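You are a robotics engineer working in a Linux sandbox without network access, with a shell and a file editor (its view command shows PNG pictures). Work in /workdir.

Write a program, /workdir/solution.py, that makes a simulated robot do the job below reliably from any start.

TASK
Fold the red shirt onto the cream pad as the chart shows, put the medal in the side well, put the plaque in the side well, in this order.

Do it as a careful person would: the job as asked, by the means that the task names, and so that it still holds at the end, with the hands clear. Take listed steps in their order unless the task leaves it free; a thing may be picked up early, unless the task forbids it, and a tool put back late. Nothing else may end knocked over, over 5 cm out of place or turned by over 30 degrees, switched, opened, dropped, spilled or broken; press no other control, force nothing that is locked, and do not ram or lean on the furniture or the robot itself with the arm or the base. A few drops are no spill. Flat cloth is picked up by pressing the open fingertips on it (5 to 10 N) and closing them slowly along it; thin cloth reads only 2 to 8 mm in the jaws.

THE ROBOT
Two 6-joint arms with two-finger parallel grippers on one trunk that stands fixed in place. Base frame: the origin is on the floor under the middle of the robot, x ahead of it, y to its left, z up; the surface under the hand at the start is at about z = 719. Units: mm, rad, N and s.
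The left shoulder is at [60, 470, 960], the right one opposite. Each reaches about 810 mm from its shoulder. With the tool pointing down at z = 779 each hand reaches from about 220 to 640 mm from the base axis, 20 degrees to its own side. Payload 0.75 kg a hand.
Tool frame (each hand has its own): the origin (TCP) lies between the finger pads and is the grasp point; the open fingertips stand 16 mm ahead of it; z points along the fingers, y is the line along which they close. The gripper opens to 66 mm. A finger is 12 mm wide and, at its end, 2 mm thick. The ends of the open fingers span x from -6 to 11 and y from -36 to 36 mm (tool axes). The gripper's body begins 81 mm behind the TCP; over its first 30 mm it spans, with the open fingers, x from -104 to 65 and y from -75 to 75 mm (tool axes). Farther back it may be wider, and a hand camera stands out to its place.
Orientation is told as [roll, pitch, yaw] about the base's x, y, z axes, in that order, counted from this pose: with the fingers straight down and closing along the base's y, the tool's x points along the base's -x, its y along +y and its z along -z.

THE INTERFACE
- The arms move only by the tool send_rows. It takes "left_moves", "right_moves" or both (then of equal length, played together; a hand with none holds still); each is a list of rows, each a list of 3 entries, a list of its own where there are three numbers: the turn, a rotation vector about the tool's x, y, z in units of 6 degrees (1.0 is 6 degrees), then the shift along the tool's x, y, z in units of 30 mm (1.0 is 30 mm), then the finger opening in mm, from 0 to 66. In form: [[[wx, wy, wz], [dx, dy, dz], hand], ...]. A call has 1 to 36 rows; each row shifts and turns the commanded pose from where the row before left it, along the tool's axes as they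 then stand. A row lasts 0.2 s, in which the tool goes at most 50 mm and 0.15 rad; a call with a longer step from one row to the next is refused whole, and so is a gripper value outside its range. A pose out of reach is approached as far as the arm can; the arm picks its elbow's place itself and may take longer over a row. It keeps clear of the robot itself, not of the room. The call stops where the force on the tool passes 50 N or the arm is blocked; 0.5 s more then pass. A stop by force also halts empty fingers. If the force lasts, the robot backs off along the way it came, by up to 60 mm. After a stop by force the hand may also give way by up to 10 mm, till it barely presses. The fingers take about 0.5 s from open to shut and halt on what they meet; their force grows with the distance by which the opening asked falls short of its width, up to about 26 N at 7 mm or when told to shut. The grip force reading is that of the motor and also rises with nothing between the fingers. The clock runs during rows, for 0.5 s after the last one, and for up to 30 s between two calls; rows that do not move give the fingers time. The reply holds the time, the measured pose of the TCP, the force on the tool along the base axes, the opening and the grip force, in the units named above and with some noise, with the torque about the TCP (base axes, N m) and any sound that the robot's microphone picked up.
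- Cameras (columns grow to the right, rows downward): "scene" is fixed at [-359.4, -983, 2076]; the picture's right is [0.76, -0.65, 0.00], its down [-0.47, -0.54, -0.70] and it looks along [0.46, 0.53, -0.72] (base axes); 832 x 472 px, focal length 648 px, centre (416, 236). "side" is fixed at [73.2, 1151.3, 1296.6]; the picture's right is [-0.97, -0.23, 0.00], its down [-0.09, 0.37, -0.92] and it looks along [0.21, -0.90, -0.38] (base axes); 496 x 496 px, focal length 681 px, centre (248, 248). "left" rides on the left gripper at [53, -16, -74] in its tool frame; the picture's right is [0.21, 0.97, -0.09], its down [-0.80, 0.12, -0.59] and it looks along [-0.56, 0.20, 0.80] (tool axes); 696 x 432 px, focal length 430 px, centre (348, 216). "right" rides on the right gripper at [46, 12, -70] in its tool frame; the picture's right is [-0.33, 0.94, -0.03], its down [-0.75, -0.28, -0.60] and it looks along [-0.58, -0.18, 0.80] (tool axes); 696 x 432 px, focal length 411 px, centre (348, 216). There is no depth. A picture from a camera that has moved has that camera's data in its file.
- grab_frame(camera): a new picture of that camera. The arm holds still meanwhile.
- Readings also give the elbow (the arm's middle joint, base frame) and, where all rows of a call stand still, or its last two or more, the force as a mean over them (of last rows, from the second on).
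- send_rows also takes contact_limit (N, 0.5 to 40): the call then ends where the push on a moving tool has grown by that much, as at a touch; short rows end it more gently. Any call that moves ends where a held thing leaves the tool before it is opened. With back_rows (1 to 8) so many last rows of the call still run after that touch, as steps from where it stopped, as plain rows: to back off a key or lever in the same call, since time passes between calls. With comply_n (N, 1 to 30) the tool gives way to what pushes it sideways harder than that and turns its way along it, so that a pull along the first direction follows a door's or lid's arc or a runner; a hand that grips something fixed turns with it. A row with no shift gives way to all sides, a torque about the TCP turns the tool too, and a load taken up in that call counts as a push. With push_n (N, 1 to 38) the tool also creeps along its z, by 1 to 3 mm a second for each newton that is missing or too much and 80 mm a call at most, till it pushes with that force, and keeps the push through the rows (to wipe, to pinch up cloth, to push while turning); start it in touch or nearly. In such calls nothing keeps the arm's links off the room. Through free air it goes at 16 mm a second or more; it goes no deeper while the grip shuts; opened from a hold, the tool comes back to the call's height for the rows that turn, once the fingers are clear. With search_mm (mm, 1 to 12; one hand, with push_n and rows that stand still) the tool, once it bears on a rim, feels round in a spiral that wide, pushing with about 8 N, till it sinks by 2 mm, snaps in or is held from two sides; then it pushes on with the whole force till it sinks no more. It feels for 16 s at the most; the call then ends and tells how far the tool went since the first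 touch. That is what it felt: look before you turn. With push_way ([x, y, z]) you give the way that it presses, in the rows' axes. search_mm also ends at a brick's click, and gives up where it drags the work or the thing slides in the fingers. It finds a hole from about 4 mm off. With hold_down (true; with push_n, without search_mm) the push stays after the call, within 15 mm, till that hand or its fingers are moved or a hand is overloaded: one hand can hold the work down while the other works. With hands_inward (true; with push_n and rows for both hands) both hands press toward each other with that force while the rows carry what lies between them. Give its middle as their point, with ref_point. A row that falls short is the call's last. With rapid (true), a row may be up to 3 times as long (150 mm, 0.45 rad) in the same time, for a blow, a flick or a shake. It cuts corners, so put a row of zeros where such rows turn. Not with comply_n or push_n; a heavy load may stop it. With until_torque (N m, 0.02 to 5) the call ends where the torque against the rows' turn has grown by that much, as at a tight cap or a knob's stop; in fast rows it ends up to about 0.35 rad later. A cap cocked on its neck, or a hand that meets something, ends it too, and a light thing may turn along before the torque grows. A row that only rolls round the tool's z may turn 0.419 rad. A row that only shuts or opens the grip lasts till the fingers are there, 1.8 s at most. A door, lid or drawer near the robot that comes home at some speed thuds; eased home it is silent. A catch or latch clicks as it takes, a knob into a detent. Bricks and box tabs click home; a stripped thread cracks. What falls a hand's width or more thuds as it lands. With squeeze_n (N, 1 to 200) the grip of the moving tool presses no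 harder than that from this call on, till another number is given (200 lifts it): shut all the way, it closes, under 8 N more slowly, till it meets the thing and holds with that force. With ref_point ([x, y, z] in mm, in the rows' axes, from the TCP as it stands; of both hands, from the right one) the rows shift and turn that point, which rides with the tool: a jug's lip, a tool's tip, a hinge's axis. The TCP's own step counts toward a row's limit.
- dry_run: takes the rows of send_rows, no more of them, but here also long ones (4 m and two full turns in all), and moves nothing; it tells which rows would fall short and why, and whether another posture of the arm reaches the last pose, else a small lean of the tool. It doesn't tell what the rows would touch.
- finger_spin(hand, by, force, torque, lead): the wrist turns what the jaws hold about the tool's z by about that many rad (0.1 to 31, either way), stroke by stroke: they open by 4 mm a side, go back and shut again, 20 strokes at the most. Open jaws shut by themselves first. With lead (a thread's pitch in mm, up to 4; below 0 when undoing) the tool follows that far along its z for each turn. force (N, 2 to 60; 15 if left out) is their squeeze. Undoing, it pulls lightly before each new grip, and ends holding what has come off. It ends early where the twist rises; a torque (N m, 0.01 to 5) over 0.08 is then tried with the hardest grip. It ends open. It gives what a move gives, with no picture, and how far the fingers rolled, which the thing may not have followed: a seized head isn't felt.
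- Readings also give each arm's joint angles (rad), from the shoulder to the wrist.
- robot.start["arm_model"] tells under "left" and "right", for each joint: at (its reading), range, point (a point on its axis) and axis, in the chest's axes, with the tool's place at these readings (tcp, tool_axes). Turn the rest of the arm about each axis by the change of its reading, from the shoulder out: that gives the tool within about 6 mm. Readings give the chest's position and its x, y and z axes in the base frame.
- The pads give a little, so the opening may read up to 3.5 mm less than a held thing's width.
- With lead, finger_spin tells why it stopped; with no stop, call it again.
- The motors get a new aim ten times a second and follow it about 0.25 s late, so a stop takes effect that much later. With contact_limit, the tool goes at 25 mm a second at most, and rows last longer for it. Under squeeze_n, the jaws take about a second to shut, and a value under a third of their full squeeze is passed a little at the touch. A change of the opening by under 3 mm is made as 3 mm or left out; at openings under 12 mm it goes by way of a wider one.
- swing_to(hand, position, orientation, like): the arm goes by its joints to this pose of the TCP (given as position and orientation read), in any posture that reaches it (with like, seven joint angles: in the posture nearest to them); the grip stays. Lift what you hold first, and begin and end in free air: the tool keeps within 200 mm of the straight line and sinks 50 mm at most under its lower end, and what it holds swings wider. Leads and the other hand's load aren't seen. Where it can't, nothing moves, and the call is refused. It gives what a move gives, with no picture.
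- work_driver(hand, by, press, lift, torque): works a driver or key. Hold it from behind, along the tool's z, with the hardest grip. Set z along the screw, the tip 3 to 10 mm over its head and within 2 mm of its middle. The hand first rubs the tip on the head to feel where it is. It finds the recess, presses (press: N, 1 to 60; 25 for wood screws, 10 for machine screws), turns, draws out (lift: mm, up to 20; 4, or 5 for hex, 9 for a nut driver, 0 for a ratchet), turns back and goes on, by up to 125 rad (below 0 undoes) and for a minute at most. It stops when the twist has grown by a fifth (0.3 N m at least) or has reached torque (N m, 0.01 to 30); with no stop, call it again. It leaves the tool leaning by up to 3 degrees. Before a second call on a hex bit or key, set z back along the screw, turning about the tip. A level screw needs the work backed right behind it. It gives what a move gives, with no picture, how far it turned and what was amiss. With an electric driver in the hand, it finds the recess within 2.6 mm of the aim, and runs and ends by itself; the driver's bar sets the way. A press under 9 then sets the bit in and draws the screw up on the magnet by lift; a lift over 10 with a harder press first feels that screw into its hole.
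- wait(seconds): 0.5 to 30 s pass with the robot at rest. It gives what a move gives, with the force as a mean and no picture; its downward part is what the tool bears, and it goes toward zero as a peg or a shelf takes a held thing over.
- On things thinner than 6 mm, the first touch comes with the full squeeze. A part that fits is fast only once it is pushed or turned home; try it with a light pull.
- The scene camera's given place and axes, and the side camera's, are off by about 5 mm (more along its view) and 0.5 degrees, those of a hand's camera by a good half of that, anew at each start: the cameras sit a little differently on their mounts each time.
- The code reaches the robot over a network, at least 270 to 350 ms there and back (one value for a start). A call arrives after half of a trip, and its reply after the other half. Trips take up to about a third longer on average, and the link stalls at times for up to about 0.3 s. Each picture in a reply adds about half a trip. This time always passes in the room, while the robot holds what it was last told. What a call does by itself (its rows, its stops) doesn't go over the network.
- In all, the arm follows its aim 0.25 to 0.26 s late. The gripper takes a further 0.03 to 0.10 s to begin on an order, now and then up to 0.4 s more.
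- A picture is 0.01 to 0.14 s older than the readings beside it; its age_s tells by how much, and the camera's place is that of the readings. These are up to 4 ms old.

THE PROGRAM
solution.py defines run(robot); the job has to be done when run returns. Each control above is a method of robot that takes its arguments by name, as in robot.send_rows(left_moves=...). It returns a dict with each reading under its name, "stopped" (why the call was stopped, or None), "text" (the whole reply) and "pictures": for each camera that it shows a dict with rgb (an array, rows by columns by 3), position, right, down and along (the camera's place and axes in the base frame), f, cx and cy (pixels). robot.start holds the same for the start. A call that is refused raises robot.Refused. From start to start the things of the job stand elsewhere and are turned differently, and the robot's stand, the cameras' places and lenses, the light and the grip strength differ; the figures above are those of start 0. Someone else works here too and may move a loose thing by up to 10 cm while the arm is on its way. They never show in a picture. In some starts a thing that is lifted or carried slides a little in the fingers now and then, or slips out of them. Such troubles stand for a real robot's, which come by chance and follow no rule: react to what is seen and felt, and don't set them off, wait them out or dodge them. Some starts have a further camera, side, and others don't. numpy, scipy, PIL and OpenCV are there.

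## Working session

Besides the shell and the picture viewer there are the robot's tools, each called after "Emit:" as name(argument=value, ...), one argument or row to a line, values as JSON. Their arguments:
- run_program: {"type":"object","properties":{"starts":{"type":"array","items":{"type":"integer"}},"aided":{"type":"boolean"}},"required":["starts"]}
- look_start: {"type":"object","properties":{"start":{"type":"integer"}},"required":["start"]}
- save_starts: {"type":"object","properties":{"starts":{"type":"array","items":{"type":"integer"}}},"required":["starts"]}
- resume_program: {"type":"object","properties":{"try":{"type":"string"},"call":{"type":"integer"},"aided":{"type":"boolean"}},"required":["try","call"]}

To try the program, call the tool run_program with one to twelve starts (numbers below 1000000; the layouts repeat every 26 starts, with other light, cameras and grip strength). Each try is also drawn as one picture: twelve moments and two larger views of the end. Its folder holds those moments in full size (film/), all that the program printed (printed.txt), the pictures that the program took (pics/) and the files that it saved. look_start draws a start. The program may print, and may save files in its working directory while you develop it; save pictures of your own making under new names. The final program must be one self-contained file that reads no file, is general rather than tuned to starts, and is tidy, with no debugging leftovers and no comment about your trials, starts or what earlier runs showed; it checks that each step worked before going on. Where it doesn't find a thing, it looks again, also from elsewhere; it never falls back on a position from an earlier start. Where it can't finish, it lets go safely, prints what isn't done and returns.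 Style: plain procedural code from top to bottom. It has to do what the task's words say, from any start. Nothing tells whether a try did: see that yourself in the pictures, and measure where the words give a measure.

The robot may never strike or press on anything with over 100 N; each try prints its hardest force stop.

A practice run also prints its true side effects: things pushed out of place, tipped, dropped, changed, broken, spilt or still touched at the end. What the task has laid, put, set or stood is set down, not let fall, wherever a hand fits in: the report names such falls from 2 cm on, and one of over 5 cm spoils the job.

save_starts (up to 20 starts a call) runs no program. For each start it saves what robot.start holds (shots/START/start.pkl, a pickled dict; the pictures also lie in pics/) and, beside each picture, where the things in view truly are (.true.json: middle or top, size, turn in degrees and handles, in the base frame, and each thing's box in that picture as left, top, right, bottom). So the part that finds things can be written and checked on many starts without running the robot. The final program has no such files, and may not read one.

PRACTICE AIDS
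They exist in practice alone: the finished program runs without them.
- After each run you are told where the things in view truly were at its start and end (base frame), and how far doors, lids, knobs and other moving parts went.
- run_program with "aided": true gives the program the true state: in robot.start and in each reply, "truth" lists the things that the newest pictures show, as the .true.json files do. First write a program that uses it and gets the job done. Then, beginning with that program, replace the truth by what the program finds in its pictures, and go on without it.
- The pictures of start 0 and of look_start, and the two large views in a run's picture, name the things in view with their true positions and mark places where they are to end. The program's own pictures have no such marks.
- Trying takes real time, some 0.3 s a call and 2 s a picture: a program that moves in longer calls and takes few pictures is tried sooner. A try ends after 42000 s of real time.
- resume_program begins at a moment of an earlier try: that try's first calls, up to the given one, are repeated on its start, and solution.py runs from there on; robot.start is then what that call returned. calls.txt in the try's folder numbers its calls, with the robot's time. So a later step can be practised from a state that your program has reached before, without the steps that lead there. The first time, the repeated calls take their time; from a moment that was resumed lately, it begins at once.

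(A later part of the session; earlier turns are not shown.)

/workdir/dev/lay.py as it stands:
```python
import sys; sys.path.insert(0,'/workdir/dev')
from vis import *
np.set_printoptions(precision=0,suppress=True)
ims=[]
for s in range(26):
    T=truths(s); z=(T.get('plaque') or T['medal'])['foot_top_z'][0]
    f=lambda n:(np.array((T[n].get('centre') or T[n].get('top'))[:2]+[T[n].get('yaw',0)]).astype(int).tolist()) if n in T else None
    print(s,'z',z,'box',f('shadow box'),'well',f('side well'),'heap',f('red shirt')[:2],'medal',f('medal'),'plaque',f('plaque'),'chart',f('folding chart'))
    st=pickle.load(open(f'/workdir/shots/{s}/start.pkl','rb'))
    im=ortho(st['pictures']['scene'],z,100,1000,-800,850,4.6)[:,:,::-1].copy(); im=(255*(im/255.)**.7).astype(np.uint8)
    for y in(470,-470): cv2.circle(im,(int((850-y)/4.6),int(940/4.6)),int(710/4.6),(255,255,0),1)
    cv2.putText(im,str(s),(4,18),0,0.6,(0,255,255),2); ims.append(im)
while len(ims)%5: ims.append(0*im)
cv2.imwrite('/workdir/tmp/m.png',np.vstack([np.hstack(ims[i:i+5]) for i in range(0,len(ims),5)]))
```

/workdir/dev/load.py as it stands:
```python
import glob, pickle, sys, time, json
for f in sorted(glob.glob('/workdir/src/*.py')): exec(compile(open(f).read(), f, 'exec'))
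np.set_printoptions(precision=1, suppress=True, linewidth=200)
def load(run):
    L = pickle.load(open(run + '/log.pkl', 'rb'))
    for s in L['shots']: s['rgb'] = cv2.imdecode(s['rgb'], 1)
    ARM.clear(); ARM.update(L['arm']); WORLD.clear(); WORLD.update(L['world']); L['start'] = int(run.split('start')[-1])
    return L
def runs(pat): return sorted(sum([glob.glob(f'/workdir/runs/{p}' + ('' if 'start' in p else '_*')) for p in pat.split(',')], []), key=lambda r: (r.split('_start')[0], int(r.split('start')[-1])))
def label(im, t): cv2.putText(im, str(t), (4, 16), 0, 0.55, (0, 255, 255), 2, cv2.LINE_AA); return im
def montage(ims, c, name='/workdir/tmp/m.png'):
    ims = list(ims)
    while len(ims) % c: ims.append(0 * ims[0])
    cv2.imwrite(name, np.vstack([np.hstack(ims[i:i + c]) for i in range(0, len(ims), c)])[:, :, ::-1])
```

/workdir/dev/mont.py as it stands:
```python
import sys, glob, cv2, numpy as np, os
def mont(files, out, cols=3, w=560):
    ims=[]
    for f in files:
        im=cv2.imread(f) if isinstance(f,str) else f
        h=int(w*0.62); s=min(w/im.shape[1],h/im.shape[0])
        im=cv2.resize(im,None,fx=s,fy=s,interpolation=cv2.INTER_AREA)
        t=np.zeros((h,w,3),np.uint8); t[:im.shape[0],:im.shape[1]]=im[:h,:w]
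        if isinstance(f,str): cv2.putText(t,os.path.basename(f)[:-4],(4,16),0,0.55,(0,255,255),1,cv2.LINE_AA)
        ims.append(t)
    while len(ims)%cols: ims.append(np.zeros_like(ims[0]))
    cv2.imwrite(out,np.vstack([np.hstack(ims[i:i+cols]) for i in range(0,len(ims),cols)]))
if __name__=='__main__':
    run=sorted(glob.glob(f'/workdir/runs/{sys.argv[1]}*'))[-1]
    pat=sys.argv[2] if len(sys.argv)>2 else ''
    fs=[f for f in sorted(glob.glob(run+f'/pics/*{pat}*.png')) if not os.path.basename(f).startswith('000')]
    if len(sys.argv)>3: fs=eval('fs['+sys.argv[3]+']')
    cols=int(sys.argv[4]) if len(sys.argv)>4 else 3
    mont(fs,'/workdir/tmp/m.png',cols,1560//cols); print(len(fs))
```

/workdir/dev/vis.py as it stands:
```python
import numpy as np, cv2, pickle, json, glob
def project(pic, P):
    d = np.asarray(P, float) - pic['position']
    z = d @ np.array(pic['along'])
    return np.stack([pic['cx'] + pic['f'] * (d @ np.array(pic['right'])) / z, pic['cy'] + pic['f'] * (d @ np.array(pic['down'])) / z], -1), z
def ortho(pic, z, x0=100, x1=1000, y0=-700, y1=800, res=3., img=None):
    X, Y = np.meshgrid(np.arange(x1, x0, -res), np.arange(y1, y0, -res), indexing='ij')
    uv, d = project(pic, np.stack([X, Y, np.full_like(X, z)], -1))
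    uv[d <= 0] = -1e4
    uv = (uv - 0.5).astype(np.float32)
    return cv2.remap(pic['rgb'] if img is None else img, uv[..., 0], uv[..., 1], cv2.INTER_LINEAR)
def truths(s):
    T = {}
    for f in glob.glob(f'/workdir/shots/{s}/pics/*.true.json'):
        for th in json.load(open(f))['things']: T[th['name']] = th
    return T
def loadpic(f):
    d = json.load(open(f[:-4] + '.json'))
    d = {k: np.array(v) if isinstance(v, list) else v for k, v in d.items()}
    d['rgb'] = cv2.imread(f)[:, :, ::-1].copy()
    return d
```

```bash
cd /workdir && for f in pre e12 f14 f6 f7 f5; do echo "#### $f"; cat dev/$f.py; done; cat tmp/o0; python3 dev/lay.py
```

```text
#### pre
def run_(robot):
    init(robot); mount('left'); mount('right'); V=variant()
    z=truth(robot.start,'medal')['foot_top_z'][0]; edge=240
    for name,to in (('medal',[290,-385]),('plaque',[375,-395])):
        t=truth(robot.start,name); y=(np.radians(t['yaw'])+(np.pi/2 if t['size'][0]<t['size'][1] else 0)+np.pi/2)%np.pi-np.pi/2
        g=(np.r_[t['centre'][:2],z+5],ori(y),66); e=(np.r_[to,z+5],ori(y),0)
        swing({'right':above(g,80)}); move({'right':g}); still('right',[0],squeeze_n=15)
        move({'right':above(g,35,0)},{'right':above(e,35)},{'right':e}); let_go(['right'],66); still('right',[66],squeeze_n=200)
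    sh=truth(robot.start,'red shirt'); c=np.array(sh['centre']); c[2]=z
    d=np.array(sh['own_corners'][3])-c; psi=np.arctan2(d[1],d[0])-np.pi/2; H=rot([0,0,psi])
    yaw=psi-np.pi/2
    take({'left':flat('left',c+H@[-6,114,0],yaw,50)})
    carry(*[{'left':c+H@[0,dy,dz]} for dy,dz in((150,170),(220,260),(260,290))])
    B=corners(z)[2]
    take({'right':flat('right',B+H@[-20,15,0],psi+np.pi/2,40)})
    a=0.45; F=rot([0,0,a]); o=np.array([385,-90,z]); th=np.pi/2+a; K=rot([0,0,th])
    def both(x,dz,w): return {'left':at('left',o+F@[x,w/2,dz],-np.pi/2+a,0,.3),'right':at('right',o+F@[x,-w/2,dz],np.pi/2+a,0,.3)}
    move({'left':at('left',[400,220,z+330],-np.pi/2+a/2,0,.3),'right':at('right',[450,-110,z+280],np.pi/2+a/2,0,.3)},both(150,400,445),both(300,370,445),both(270,290,445),both(50,40,445),both(0,15,445)); show(HANDS)
    let_go(HANDS)
    C,D,B,A,N=corners(z)
    take({'left':flat('left',N+K@[100,46,0],a-np.pi/2,30,least=.45),'right':flat('right',N+K@[-100,36,0],a+np.pi/2,30,least=.45)})
    move(*[{h:at(h,N+K@[s*98,108-66*np.cos(t),14+50*np.sin(t)],yaw_of(h),0,.45) for h,s in(('left',1),('right',-1))} for t in np.radians([35,70,110,145,180])])
    let_go(HANDS,slide=K@[0,20,0]); peek([430,70,z],[480,-160,z],520,560)
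    C,D,B,A,N=corners(z)
    o,K,th=rigid([[150,0],[245,330],[0,415],[-150,0],[-245,330]],[C,A,N,D,B]); o[2]=z; say('frame',o,th,[(K.T@(p-o))[:2] for p in (C,D,B,A,N)])
    take({'right':flat('right',A+K@[-18,-5,0],th-np.pi/2-.45,36),'left':flat('left',C+K@[-10,16,0],th-np.pi/2,36)})
    yl,yr=yaw_of('left'),yaw_of('right'); turn=np.pi-th
    xf=290; yh=140; ft=137; fh=50; sep=305
    def side(xl,zl,xr,zr): return {'left':at('left',[xf+xl,yh-16,z+zl],yl+turn,0,.3),'right':at('right',[xf+xr,yh-16-sep,z+zr],yr+turn,0,.3)}
    m={'left':at('left',[560,160,z+270],yl+turn*.5,0,.3),'right':at('right',[560-sep*.53,160-sep*.85,z+350],yr+turn*.5,0,.3)}
    move({'left':at('left',ARM['left']['aim'][0]+K@[-30,0,70],yl,0,.3),'right':at('right',ARM['right']['aim'][0]+K@[-70,0,140],yr,0,.3)},m,side(260,fh+370,260,ft+370)); show(HANDS); shirt(); grab('side')
    move(side(390,fh+360,390,ft+360),side(345,fh+320,345,ft+320),side(40,fh+45,40,ft+45),side(-30,fh+5,-62,ft+5)); shirt()
    carry(*[{h:np.array([xf-k-(f-k)*np.cos(t),yh-v,z+14+.7*(f-k)*np.sin(t)]) for h,f,v,k in(('right',ft-8,16+sep+5,12),('left',fh-8,16,5))} for t in np.radians([68,95,125,155,180])]); show(HANDS); shirt()
    let_go(HANDS,slide=np.array([5,0,0])); peek([420,60,z],[430,-150,z])
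    C,D,B,A,N=corners(z)
    o,K,th=rigid([[-150,0],[-245,330],[0,415]],[D,B,N]); o[2]=z; say('frame',o,th,[(K.T@(p-o))[:2] for p in (C,D,B,A,N)])
    take({'right':flat('right',B+K@[18,-5,0],th%(2*np.pi)-np.pi+.45,36),'left':flat('left',D+K@[10,16,0],-np.pi/2,36)})
    carry(*[{h:o+K@[-(90+k+(f-k)*np.cos(t)),v,14+.62*(f-k)*np.sin(t)] for h,f,v,k in(('right',ft-8,16+sep+5,12),('left',fh-8,16,5))} for t in np.radians([35,70,100,130,155,180])]); show(HANDS); shirt()
    let_go(HANDS,slide=np.array([-5,0,0])); peek([390,60,z],[390,-150,z],420,440)
    C,D,B,A,N=corners(z); say('frame',[(K.T@(p-o))[:2] for p in (C,D,B,A,N)])
#### e12
    pad=np.array([391,504,742.]); o=N-K@[0,415,0]
    take({'left':flat('left',o+K@[80,18,0],-np.pi/2,44,.3,.5),'right':flat('right',o+K@[-80,18,0],np.pi/2,44,.6,.5)})
    def hem(v,h): return {'left':at('left',o+K@[77,v,h],-np.pi/2,0,.55),'right':at('right',o+K@[-77,v,h],yr,0,.55)}
    yr=yaw_of('right')
    move(hem(18,125)); N2=corners(z)[4]; L=(K.T@(N2-o))[1]; say('slide',415-L,gap(*[joints(h,ARM[h]['aim']) for h in HANDS]))
    move(hem(L-215,170),hem(L-120,130),hem(L-45,35)); show(HANDS); shirt()
    let_go(HANDS,36); swing({'right':view('right',[390,-60,z],480),'left':REST['left']}); grab('right','side')
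    C,D,B,A,N=corners(z)
    p=N+K@[0,[-205,-205,-195][V],0]; y0=[0,0,-np.pi/2][V]+th%(2*np.pi)-np.pi; y1=y0+np.pi/2
    take({'left':at('left',p,y0,[56,56,36][V])})
    def L_(p,y): return {'left':at('left',p,y,0)}
    move(L_(p+K@[0,70,130],y0),L_(p+K@[0,90,250],y0),L_([400,250,z+280],(y0+y1)/2)); show('left'); shirt(); grab('scene','side')
    move(L_(pad+[135,0,250],y1)); shirt(); grab('side')
    move(L_(pad+[110,0,205],y1),L_(pad+[0,0,125],y1),L_(pad+[-70,0,55],y1),L_(pad+[-95,0,18],y1)); shirt()
    let_go(['left'],40); swing({'left':view('left',pad,450)}); grab('left','side'); shirt()
    dump()
#### f14
def frame(z):
    C,D,B,A,N=corners(z); d=N-(C+D)/2; th=np.arctan2(d[1],d[0])%(2*np.pi)-np.pi/2; K=rot([0,0,th]); return N-K@[0,415,0],K,th
def run_(robot):
    init(robot); mount('left'); mount('right'); z=724; th=2.007; K=rot([0,0,th])
    yl,yr=yaw_of('left'),yaw_of('right'); turn=np.pi-th
    xf=290; yh=140; ft=137; fh=50; sep=305
    def side(xl,zl,xr,zr,tw=0,g=0): return {'left':at('left',[xf+xl,yh-16,z+zl],yl+turn,g,.3),'right':at('right',[xf+xr,yh-16-sep,z+zr],yr+turn-tw,g,.3)}
    def tilt(c,ang,el,k,tw=0):
        d=320*np.array([np.cos(ang)*np.cos(el),np.sin(ang)*np.cos(el),-np.sin(el)])
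        return {'left':at('left',c,yl+turn*k,0,.3),'right':at('right',np.array(c)+d,yr+turn*k-tw,0,.3)}
    move({'left':at('left',ARM['left']['aim'][0]+K@[-30,30,140],yl,0,.3),'right':at('right',ARM['right']['aim'][0]+K@[-70,0,70],yr,0,.3)},tilt([500,150,z+400],-2.2,.4,.5,.9),tilt([420,130,z+540],-1.6,.6,1,2),side(260,fh+410,260,ft+360,3)); show(HANDS); shirt(); grab('scene')
    trim('left'); trim('right')
    move(side(340,fh+400,390,ft+360,3),side(320,fh+350,345,ft+320,3),side(100,fh+105,100,ft+100,3),side(40,fh+45,40,ft+45,2.6),side(-30,fh-5,-75,ft-25,.8)); shirt(); grab('side','scene')
    move(side(-15,32,-40,72,.2),side(10,32,20,64),side(30,25,80,50),side(44,16,125,25),side(46,11,135,13)); show(HANDS); shirt()
    move(side(46,11,135,13,0,20),side(48,18,150,13,0,20),side(50,35,175,16,0,20),side(50,90,175,90,0,20))
    swing({'left':REST['left'],'right':view('right',[430,-80,z],540,np.array([1,0,0]))}); grab('right')
    C,D,B,A,N=corners(z)
    o,K,th=rigid([[-150,0],[-245,330],[0,415]],[D,B,N]); o[2]=z; say('frame',o,th,[(K.T@(p-o))[:2] for p in (C,D,B,A,N)])
    take({'right':flat('right',B+K@[18,-5,0],th%(2*np.pi)-np.pi+.9,36),'left':flat('left',D+K@[10,16,0],-np.pi/2,36)})
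    yl,yr=yaw_of('left'),yaw_of('right'); say(yl,yr)
    def side(xl,zl,xr,zr,g=0): return {'left':at('left',o+K@[-90+xl,16,zl],yl,g,.3),'right':at('right',o+K@[-90+xr,325,zr],yr,g,.3)}
    move(side(-35,25,-100,55),side(-15,34,-40,72),side(10,32,20,68),side(30,25,75,55),side(44,16,115,30),side(46,11,122,18)); show(HANDS); shirt()
    move(side(46,11,122,18,20),side(48,18,135,18,20),side(50,35,160,21,20),side(50,90,160,90,20))
    swing({'left':REST['left'],'right':view('right',[400,-80,z],500,np.array([1,0,0]))}); grab('right','side'); shirt(); say('call',len(LOG))
    o,K,th=frame(z); V={'left':130,'right':345}
    def pose(t,dz):
        a=th+(np.pi/2+.3-th)*t; c=(o+K@[0,210,0])*(1-t)+t*np.array([470,10,z]); k=rot([0,0,a])
        return {h:at(h,c+k@[0,V[h]-210,dz[h]],a-2.4+.7*SIDE[h],0,.2) for h in HANDS}
    swing(pose(0,dict(left=100,right=100))); move(*[pose(0,dict(left=d,right=d+4)) for d in(30,8,-1)]); show(HANDS,'press')
    dz={h:tip(h)[2]-z-3 for h in HANDS}
    move(*[pose(t,dz) for t in np.linspace(0,1,6)[1:]]); show(HANDS,'turned'); move({h:rel(h,90*UP) for h in HANDS})
    swing({'right':view('right',[450,0,z],480),'left':REST['left']}); grab('right')
    o,K,th=frame(z); say('call',len(LOG))
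    def both(v,h,g,w=72):
        return {k:at(k,o+K@[-SIDE[k]*w,v,h],th-np.pi/2-SIDE[k]*np.pi/2,g,.35) for k in HANDS}
    g={k:flat(k,o+K@[-SIDE[k]*72,396,0],th-np.pi/2-SIDE[k]*np.pi/2,46,.3,.35) for k in HANDS}
    say('gap',gap(*[joints(h,g[h]) for h in HANDS]))
    take(g)
    move(both(385,80,0),both(350,150,0),both(290,185,0),both(200,185,0,75)); shirt(); grab('side','left','right')
    C,D,B,A,N=corners(z); hem=(K.T@((C+D)/2-o))[1]; say('slide',hem,'call',len(LOG))
    move(both(hem+110,165,0,76),both(hem+65,125,0,77),both(hem+35,75,0,78),both(hem+18,45,0,78),both(hem,22,0,78)); show(HANDS); shirt(); grab('side')
    move(both(hem,22,22,78),both(hem-10,22,22,78),both(hem-35,24,22,78),both(hem-35,100,22,85))
    swing({'right':view('right',o+K@[0,hem+100,0],420),'left':REST['left']}); grab('right','side'); shirt()
    dump()
#### f6
def run_(robot):
    init(robot); mount('left'); z=724
    T=[[342,-166],[443,-172],[389,-238]]
    C,D,B,A,N=corners(z); o,K,th=rigid(T,[C,D,N]); c=o+K@[388,-115,z]
    shove('left',c,c+[0,25,0],.4,.85)
    C,D,B,A,N=corners(z); o,K,th=rigid(T,[C,D,N]); say(th)
    p=o+K@[455,-72,z]
    take({'left':at('left',p,th-.3,66)}); grab('left','side')
    def L_(p,t): return {'left':at('left',p,th-.3+t*(np.pi/2-th),0)}
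    a=ARM['left']['aim'][0].copy(); f=np.array([311,567,z+0.]); a[2]=z
    move(L_(a+50*UP,0),L_(a+(f-a)*.4+55*UP,.2),step=20); grab('side','scene'); shirt()
    move(L_(a+(f-a)*.7+48*UP,.6),step=20); grab('side'); shirt()
    move(L_(f+30*UP,1),step=20); grab('side'); shirt()
    let_go(['left'],30)
    swing({'left':view('left',[391,480,z],420)}); grab('left','side'); shirt()
    dump()
#### f7
def frame(z):
    C,D,B,A,N=corners(z); d=N-(C+D)/2; th=np.arctan2(d[1],d[0])%(2*np.pi)-np.pi/2; K=rot([0,0,th]); return N-K@[0,415,0],K,th
def run_(robot):
    init(robot); mount('left'); mount('right'); z=724
    o,K,th=frame(z); V={'left':105,'right':345}
    def pose(t,dz):
        a=th+(np.pi/2-th)*t; c=(o+K@[0,210,0])*(1-t)+t*np.array([480,10,z]); k=rot([0,0,a])
        return {h:at(h,c+k@[0,V[h]-210,dz[h]],a-2.4+.7*SIDE[h],0,.2) for h in HANDS}
    swing(pose(0,dict(left=100,right=100))); move(*[pose(0,dict(left=d,right=d+4)) for d in(30,8,-1)]); show(HANDS,'press')
    dz={h:tip(h)[2]-z-3 for h in HANDS}
    move(*[pose(t,dz) for t in np.linspace(0,1,6)[1:]]); show(HANDS,'turned'); move({h:rel(h,90*UP) for h in HANDS})
    swing({'right':view('right',[450,0,z],480),'left':REST['left']}); grab('right')
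    o,K,th=frame(z); say('call',len(LOG))
    def both(v,h,g,pitch=0,w=72):
        return {k:(o+K@[-SIDE[k]*w,v,h],rot([0,0,th-np.pi/2])@rot([0,-pitch,0])@ori(-SIDE[k]*np.pi/2,.35,SIDE[k]*np.pi/2),g) for k in HANDS}
    say('gap',gap(*[joints(h,both(396,0,46)[h]) for h in HANDS]))
    take(both(396,0,46)); grab('side','left')
    move(both(400,80,0,.2),both(390,160,0,.1)); shirt(); grab('side','scene')
    move(both(290,175,0,0),both(210,120,0,-.1)); shirt(); grab('side','scene')
    C,D,B,A,N=corners(z); hem=(K.T@((C+D)/2-o))[1]; say('slide',hem)
    move(both(hem+50,55,0,-.1),both(hem+25,22,0,-.1)); show(HANDS); shirt(); grab('side','scene')
    let_go(HANDS,30,K@[0,-20,0])
    swing({'right':view('right',[450,0,z],420),'left':REST['left']}); grab('right','side'); shirt()
    dump()
#### f5
def run_(robot):
    init(robot); mount('left'); mount('right'); z=724
    tw={'left':-1.35,'right':1.35}; T=.75
    scoop({'left':(np.array([448,32,z]),scoop_ori(tw['left'],T,-np.pi/2)),'right':(np.array([432,-162,z]),scoop_ori(tw['right'],T,np.pi/2))})
    grab('side','scene','left','right')
    def both(x,dz,a,w=135): return {h:(np.array([x,-65-SIDE[h]*w/2,z+dz]),scoop_ori(tw[h],T+.25*np.sin(a),SIDE[h]*(np.pi/2-a)),0) for h in HANDS}
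    move(both(430,110,.9),both(470,240,np.pi/2)); show(HANDS); shirt(); grab('side','scene')
    move(both(520,230,np.pi/2),both(510,170,1.7),both(400,60,2.6),both(350,18,np.pi)); show(HANDS); shirt(); grab('side','scene')
    still(HANDS,[30]); move({h:rel(h,-70*ARM[h]['aim'][1][:,2]) for h in HANDS},{h:rel(h,-70*ARM[h]['aim'][1][:,2]+60*UP) for h in HANDS})
    swing({'right':view('right',[420,-65,z],420),'left':REST['left']}); grab('right','side'); shirt()
    dump()
0 t 1 6 3 [3 6 3 8 6 6 4 4 0 4 0 2 0 4] res 0.35 dz 4.1 pad [ 8. -2.] -0.4 table [ 354.1 -583.7    6.4] f 1.6
    [-1.2  0.1 -0.6  3.  -0.7  0.2 -0.1 -0.1 -0.  -4.9  2.8  6. ] [-0.5 -0.4 -0.2  0.8  0.2  0.6  0.  -0.2  0.1  1.2 -0.6  2.8]
2 t 1 7 3 [2 7 4 8 7 7 0 4 0 6 0 4 0 7] res 0.38 dz 1.0 pad [-2.  3.] 0.2 table [ 341.5 -512.1   -1.4] f 1.6
    [-0.5 -0.   0.4  2.6  0.1  3.1  0.   0.2 -0.   5.5 -1.5 -1.4] [ 0.8 -0.2  0.1 -0.8 -0.6 -2.9 -0.2  0.1 -0.   1.2 -0.7 -3.9]
5 t 1 8 3 [ 8  9 12 11 12 10  8  8  4 10  7  4  4 11] res 0.43 dz 0.6 pad [-2.  3.] -0.1 table [ 281.1 -490.7   -3.6] f 2.9
    [ 1.9  0.   0.1 -4.3  0.4 -2.   0.   0.2 -0.  -1.  -0.2 -1.5] [-0.5  0.2 -0.6  2.5 -0.2  1.3  0.1 -0.1  0.   3.6  0.8 -1.6]
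10 t 1 7 2 [5 5 8 7 9 6 4 2 4 3 4 0 4 5] res 0.42 dz 3.7 pad [1. 0.] 0.4 table [ 349.9 -425.7    9.3] f 1.9
    [-0.9 -0.1  0.1  3.2 -0.6  0.4  0.1  0.2 -0.1 -2.7 -0.2 -3. ] [-0.6  0.2 -1.   2.1  0.6 -0.7  0.1 -0.1  0.   0.4 -1.6 -2.7]
20 t 1 7 3 [2 5 3 8 6 3 3 2 0 3 0 0 0 3] res 0.54 dz 2.9 pad [3. 5.] 0.7 table [ 173.9 -548.1  -12.2] f 1.2
    [-1.6  0.2 -0.3  6.8  0.   1.4  0.4 -0.1 -0.   1.9  1.3 -1.8] [ 0.2 -0.2 -0.1  0.3 -1.9  3.1  0.2 -0.1  0.2  0.9 -1.6 -6.1]
24 t 1 7 3 [ 6 10 10 12 12 11 10  9  4  9  6  5  4 10] res 0.32 dz -0.5 pad [ 3. -1.] -0.4 table [ 271.8 -481.    -6.4] f 1.8
    [-0.4  0.2 -0.4  0.5  0.6  3.1  0.2  0.3 -0.1  1.5  2.9  3.6] [-1.1 -0.1  0.3  2.5  0.7  1.7  0.4  0.1  0.1  0.8 -1.  -2.6]
0 z 719.0 box [434, 399, -94] well [426, 289, -94] heap [338, -97] medal [260, -348, -116] plaque [420, -305, 114] chart [847, -248, -98]
1 z 720.0 box None well [427, 333, -92] heap [354, -26] medal [426, -229, -90] plaque [267, -283, 63] chart None
2 z 726.0 box [506, 402, -101] well [485, 293, -101] heap [407, -23] medal [433, -235, -121] plaque [283, -255, 167] chart None
3 z 727.0 box [389, 278, -92] well [385, 168, -92] heap [361, -196] medal [348, -421, -106] plaque [464, -389, -51] chart None
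4 z 721.0 box None well [343, 331, -86] heap [380, 11] medal [336, -367, -87] plaque [427, -358, -157] chart None
5 z 713.0 box None well [491, 334, -103] heap [400, 58] medal [268, -232, -74] plaque [396, -284, -86] chart None
6 z 726.0 box [339, 520, -85] well [348, 410, -85] heap [445, 117] medal [609, -136, -73] plaque [501, -168, 25] chart None
7 z 716.0 box [411, 568, -99] well [393, 459, -99] heap [350, 160] medal [244, -200, -119] plaque [400, -154, 161] chart None
8 z 725.0 box [392, 461, -89] well [395, 351, -89] heap [399, -20] medal [324, -254, -107] plaque [437, -257, -157] chart None
9 z 711.0 box [443, 366, -86] well [452, 256, -86] heap [448, 23] medal [394, -269, -99] plaque [561, -321, 158] chart None
10 z 712.0 box [374, 514, -70] well [412, 411, -70] heap [467, 54] medal [409, -233, -64] plaque [588, -181, 99] chart None
11 z 721.0 box None well [435, 284, -97] heap [326, -104] medal [304, -270, -99] plaque [424, -330, 145] chart None
12 z 728.0 box [495, 450, -100] well [476, 341, -100] heap [414, 35] medal [425, -251, -93] plaque [254, -218, -84] chart None
13 z 722.0 box None well [365, 305, -81] heap [410, -79] medal [380, -294, -61] plaque [498, -309, 19] chart None
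14 z 720.0 box [337, 382, -87] well [342, 272, -87] heap [363, -75] medal [281, -328, -106] plaque [407, -362, -106] chart None
15 z 710.0 box [384, 377, -99] well [366, 268, -99] heap [347, -97] medal [306, -320, -64] plaque [422, -371, 28] chart None
16 z 727.0 box None well [475, 309, -95] heap [462, 2] medal [363, -279, -119] plaque [519, -271, -77] chart None
17 z 725.0 box None well [402, 383, -73] heap [491, 34] medal [444, -271, -47] plaque [649, -212, 84] chart None
18 z 720.0 box [422, 410, -82] well [437, 300, -82] heap [459, 51] medal [453, -220, -133] plaque [556, -277, 9] chart None
19 z 722.0 box [353, 363, -79] well [375, 255, -79] heap [385, -39] medal [324, -362, -65] plaque [514, -314, 79] chart None
20 z 713.0 box None well [519, 235, -101] heap [392, -164] medal [351, -366, -94] plaque [482, -394, 78] chart None
21 z 724.0 box None well [423, 246, -100] heap [364, -192] medal [275, -448, -125] plaque [399, -482, -171] chart None
22 z 725.0 box [442, 284, -95] well [433, 174, -95] heap [394, -115] medal [222, -353, -83] plaque [333, -424, 118] chart None
23 z 719.0 box [370, 356, -77] well [394, 248, -77] heap [425, -92] medal [405, -309, -74] plaque [514, -296, -66] chart None
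24 z 713.0 box None well [562, 307, -93] heap [517, 45] medal [389, -242, -114] plaque [538, -277, -96] chart None
25 z 720.0 box None well [437, 274, -108] heap [360, -56] medal [331, -306, -104] plaque [408, -311, 161] chart None
```

View /workdir/start0/pics/000_scene.png

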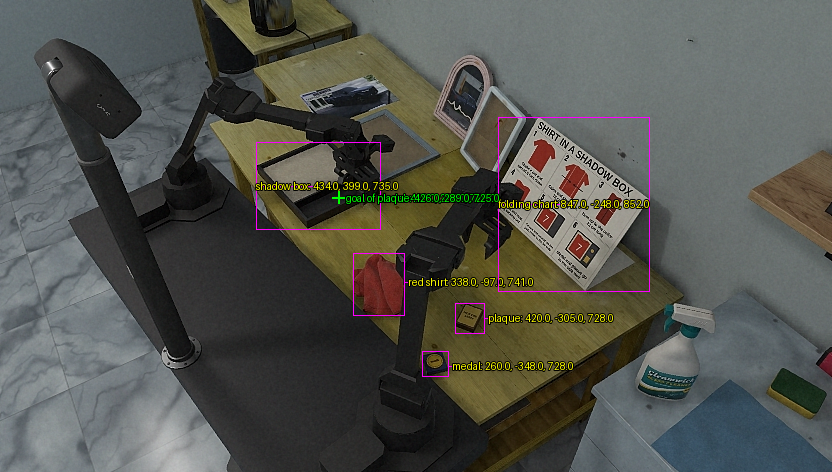

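```bash
cd /workdir && cat > tmp/v.py <<'E'
exec(open('/workdir/dev/load.py').read())
L=load(runs(sys.argv[1])[0]); S=eval("L['shots']["+sys.argv[2]+"]")
montage([label(cv2.resize(s['rgb'],None,fx=.6,fy=.6,interpolation=cv2.INTER_AREA),s['hand']) for s in S],4)
E
python3 tmp/v.py 039_start22 :; cat dev/z.py dev/o.py dev/m.py
```

```text
# z.py run glob slice cols [size]: crops round the shirt, enlarged
import sys, glob, os, cv2, numpy as np
a=sys.argv; S=int(a[5]) if len(a)>5 else 450; ims=[]
for run in sorted(glob.glob(f'/workdir/runs/{a[1]}*')):
    fs=[f for f in sorted(glob.glob(run+'/'+a[2]+'.png')) if not os.path.basename(f).startswith('000')]
    for f in eval('fs['+a[3]+']'):
        im=cv2.imread(f); b,g,r=im.astype(float).transpose(2,0,1)+5
        m=cv2.morphologyEx(((r>1.6*g)&(r>1.5*b)&(g<1.45*b)).astype(np.uint8),cv2.MORPH_OPEN,np.ones((3,3)))
        n,l,st,_=cv2.connectedComponentsWithStats(cv2.dilate(m,np.ones((5,5))))
        if n<2: continue
        x,y,w,h,_=st[1+st[1:,4].argmax()]; s=max(w,h)*1.35+30
        k=S/s; M=np.array([[k,0,S/2-k*(x+w/2)],[0,k,S/2-k*(y+h/2)]])
        c=cv2.warpAffine(im,M,(S,S),flags=cv2.INTER_CUBIC); c=(255*(c/255.)**0.7).astype(np.uint8)
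        cv2.putText(c,run.split('start')[-1]+' '+os.path.basename(f)[:-4],(4,18),0,0.6,(0,255,255),2,cv2.LINE_AA); ims.append(c)
c=int(a[4])
while len(ims)%c: ims.append(0*ims[0])
cv2.imwrite('/workdir/tmp/m.png',np.vstack([np.hstack(ims[i:i+c]) for i in range(0,len(ims),c)])); print(len(ims))
# orthophotos of hand pictures: o.py run glob slice cols [res] [x0 x1 y0 y1]
import sys, glob, os, cv2, pickle
sys.path.insert(0,'/workdir/dev')
from vis import *
a=sys.argv; res=float(a[5]) if len(a)>5 else 1.5
x0,x1,y0,y1=map(float,a[6:10]) if len(a)>6 else (180,780,-380,320)
ims=[]
for run in sorted(glob.glob(f'/workdir/runs/{a[1]}*')):
    n=int(run.split('start')[-1].split('_')[0]); T=truths(n%26); z=(T.get('plaque') or T['medal'])['foot_top_z'][0]
    fs=[f for f in sorted(glob.glob(run+'/pics/'+a[2]+'.png')) if not os.path.basename(f).startswith('000')]
    for f in eval('fs['+a[3]+']'):
        im=ortho(loadpic(f),z+5,x0,x1,y0,y1,res)[:,:,::-1].copy()
        im=cv2.convertScaleAbs(im,alpha=1.45)
        for x in range(0,1000,100):
            for y in range(-700,900,100): cv2.drawMarker(im,(int((y1-y)/res),int((x1-x)/res)),(255,255,0) if (x,y)!=(400,0) else (0,255,0),cv2.MARKER_CROSS,5 if y else 11)
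        cv2.putText(im,str(n)+' '+os.path.basename(f)[:-4],(4,18),0,0.6,(0,255,255),2,cv2.LINE_AA); ims.append(im)
c=int(a[4])
while len(ims)%c: ims.append(0*im)
cv2.imwrite('/workdir/tmp/m.png',np.vstack([np.hstack(ims[i:i+c]) for i in range(0,len(ims),c)])); print(len(ims))
import sys, glob, os, cv2
sys.path.insert(0,'/workdir/dev')
from mont import mont
ims=[]
for run in sorted(glob.glob(f'/workdir/runs/{sys.argv[1]}*')):
    fs=[f for f in sorted(glob.glob(run+'/'+sys.argv[2]+'.png')) if not os.path.basename(f).startswith('000')]
    for f in eval('fs['+sys.argv[3]+']'):
        im=cv2.imread(f); cv2.putText(im,run.split('start')[-1]+' '+os.path.basename(f)[:-4],(4,24),0,0.9,(0,255,255),2,cv2.LINE_AA); ims.append(im)
cols=int(sys.argv[4]); mont(ims,'/workdir/tmp/m.png',cols,(int(sys.argv[5]) if len(sys.argv)>5 else 1500)//cols); print(len(ims))
```

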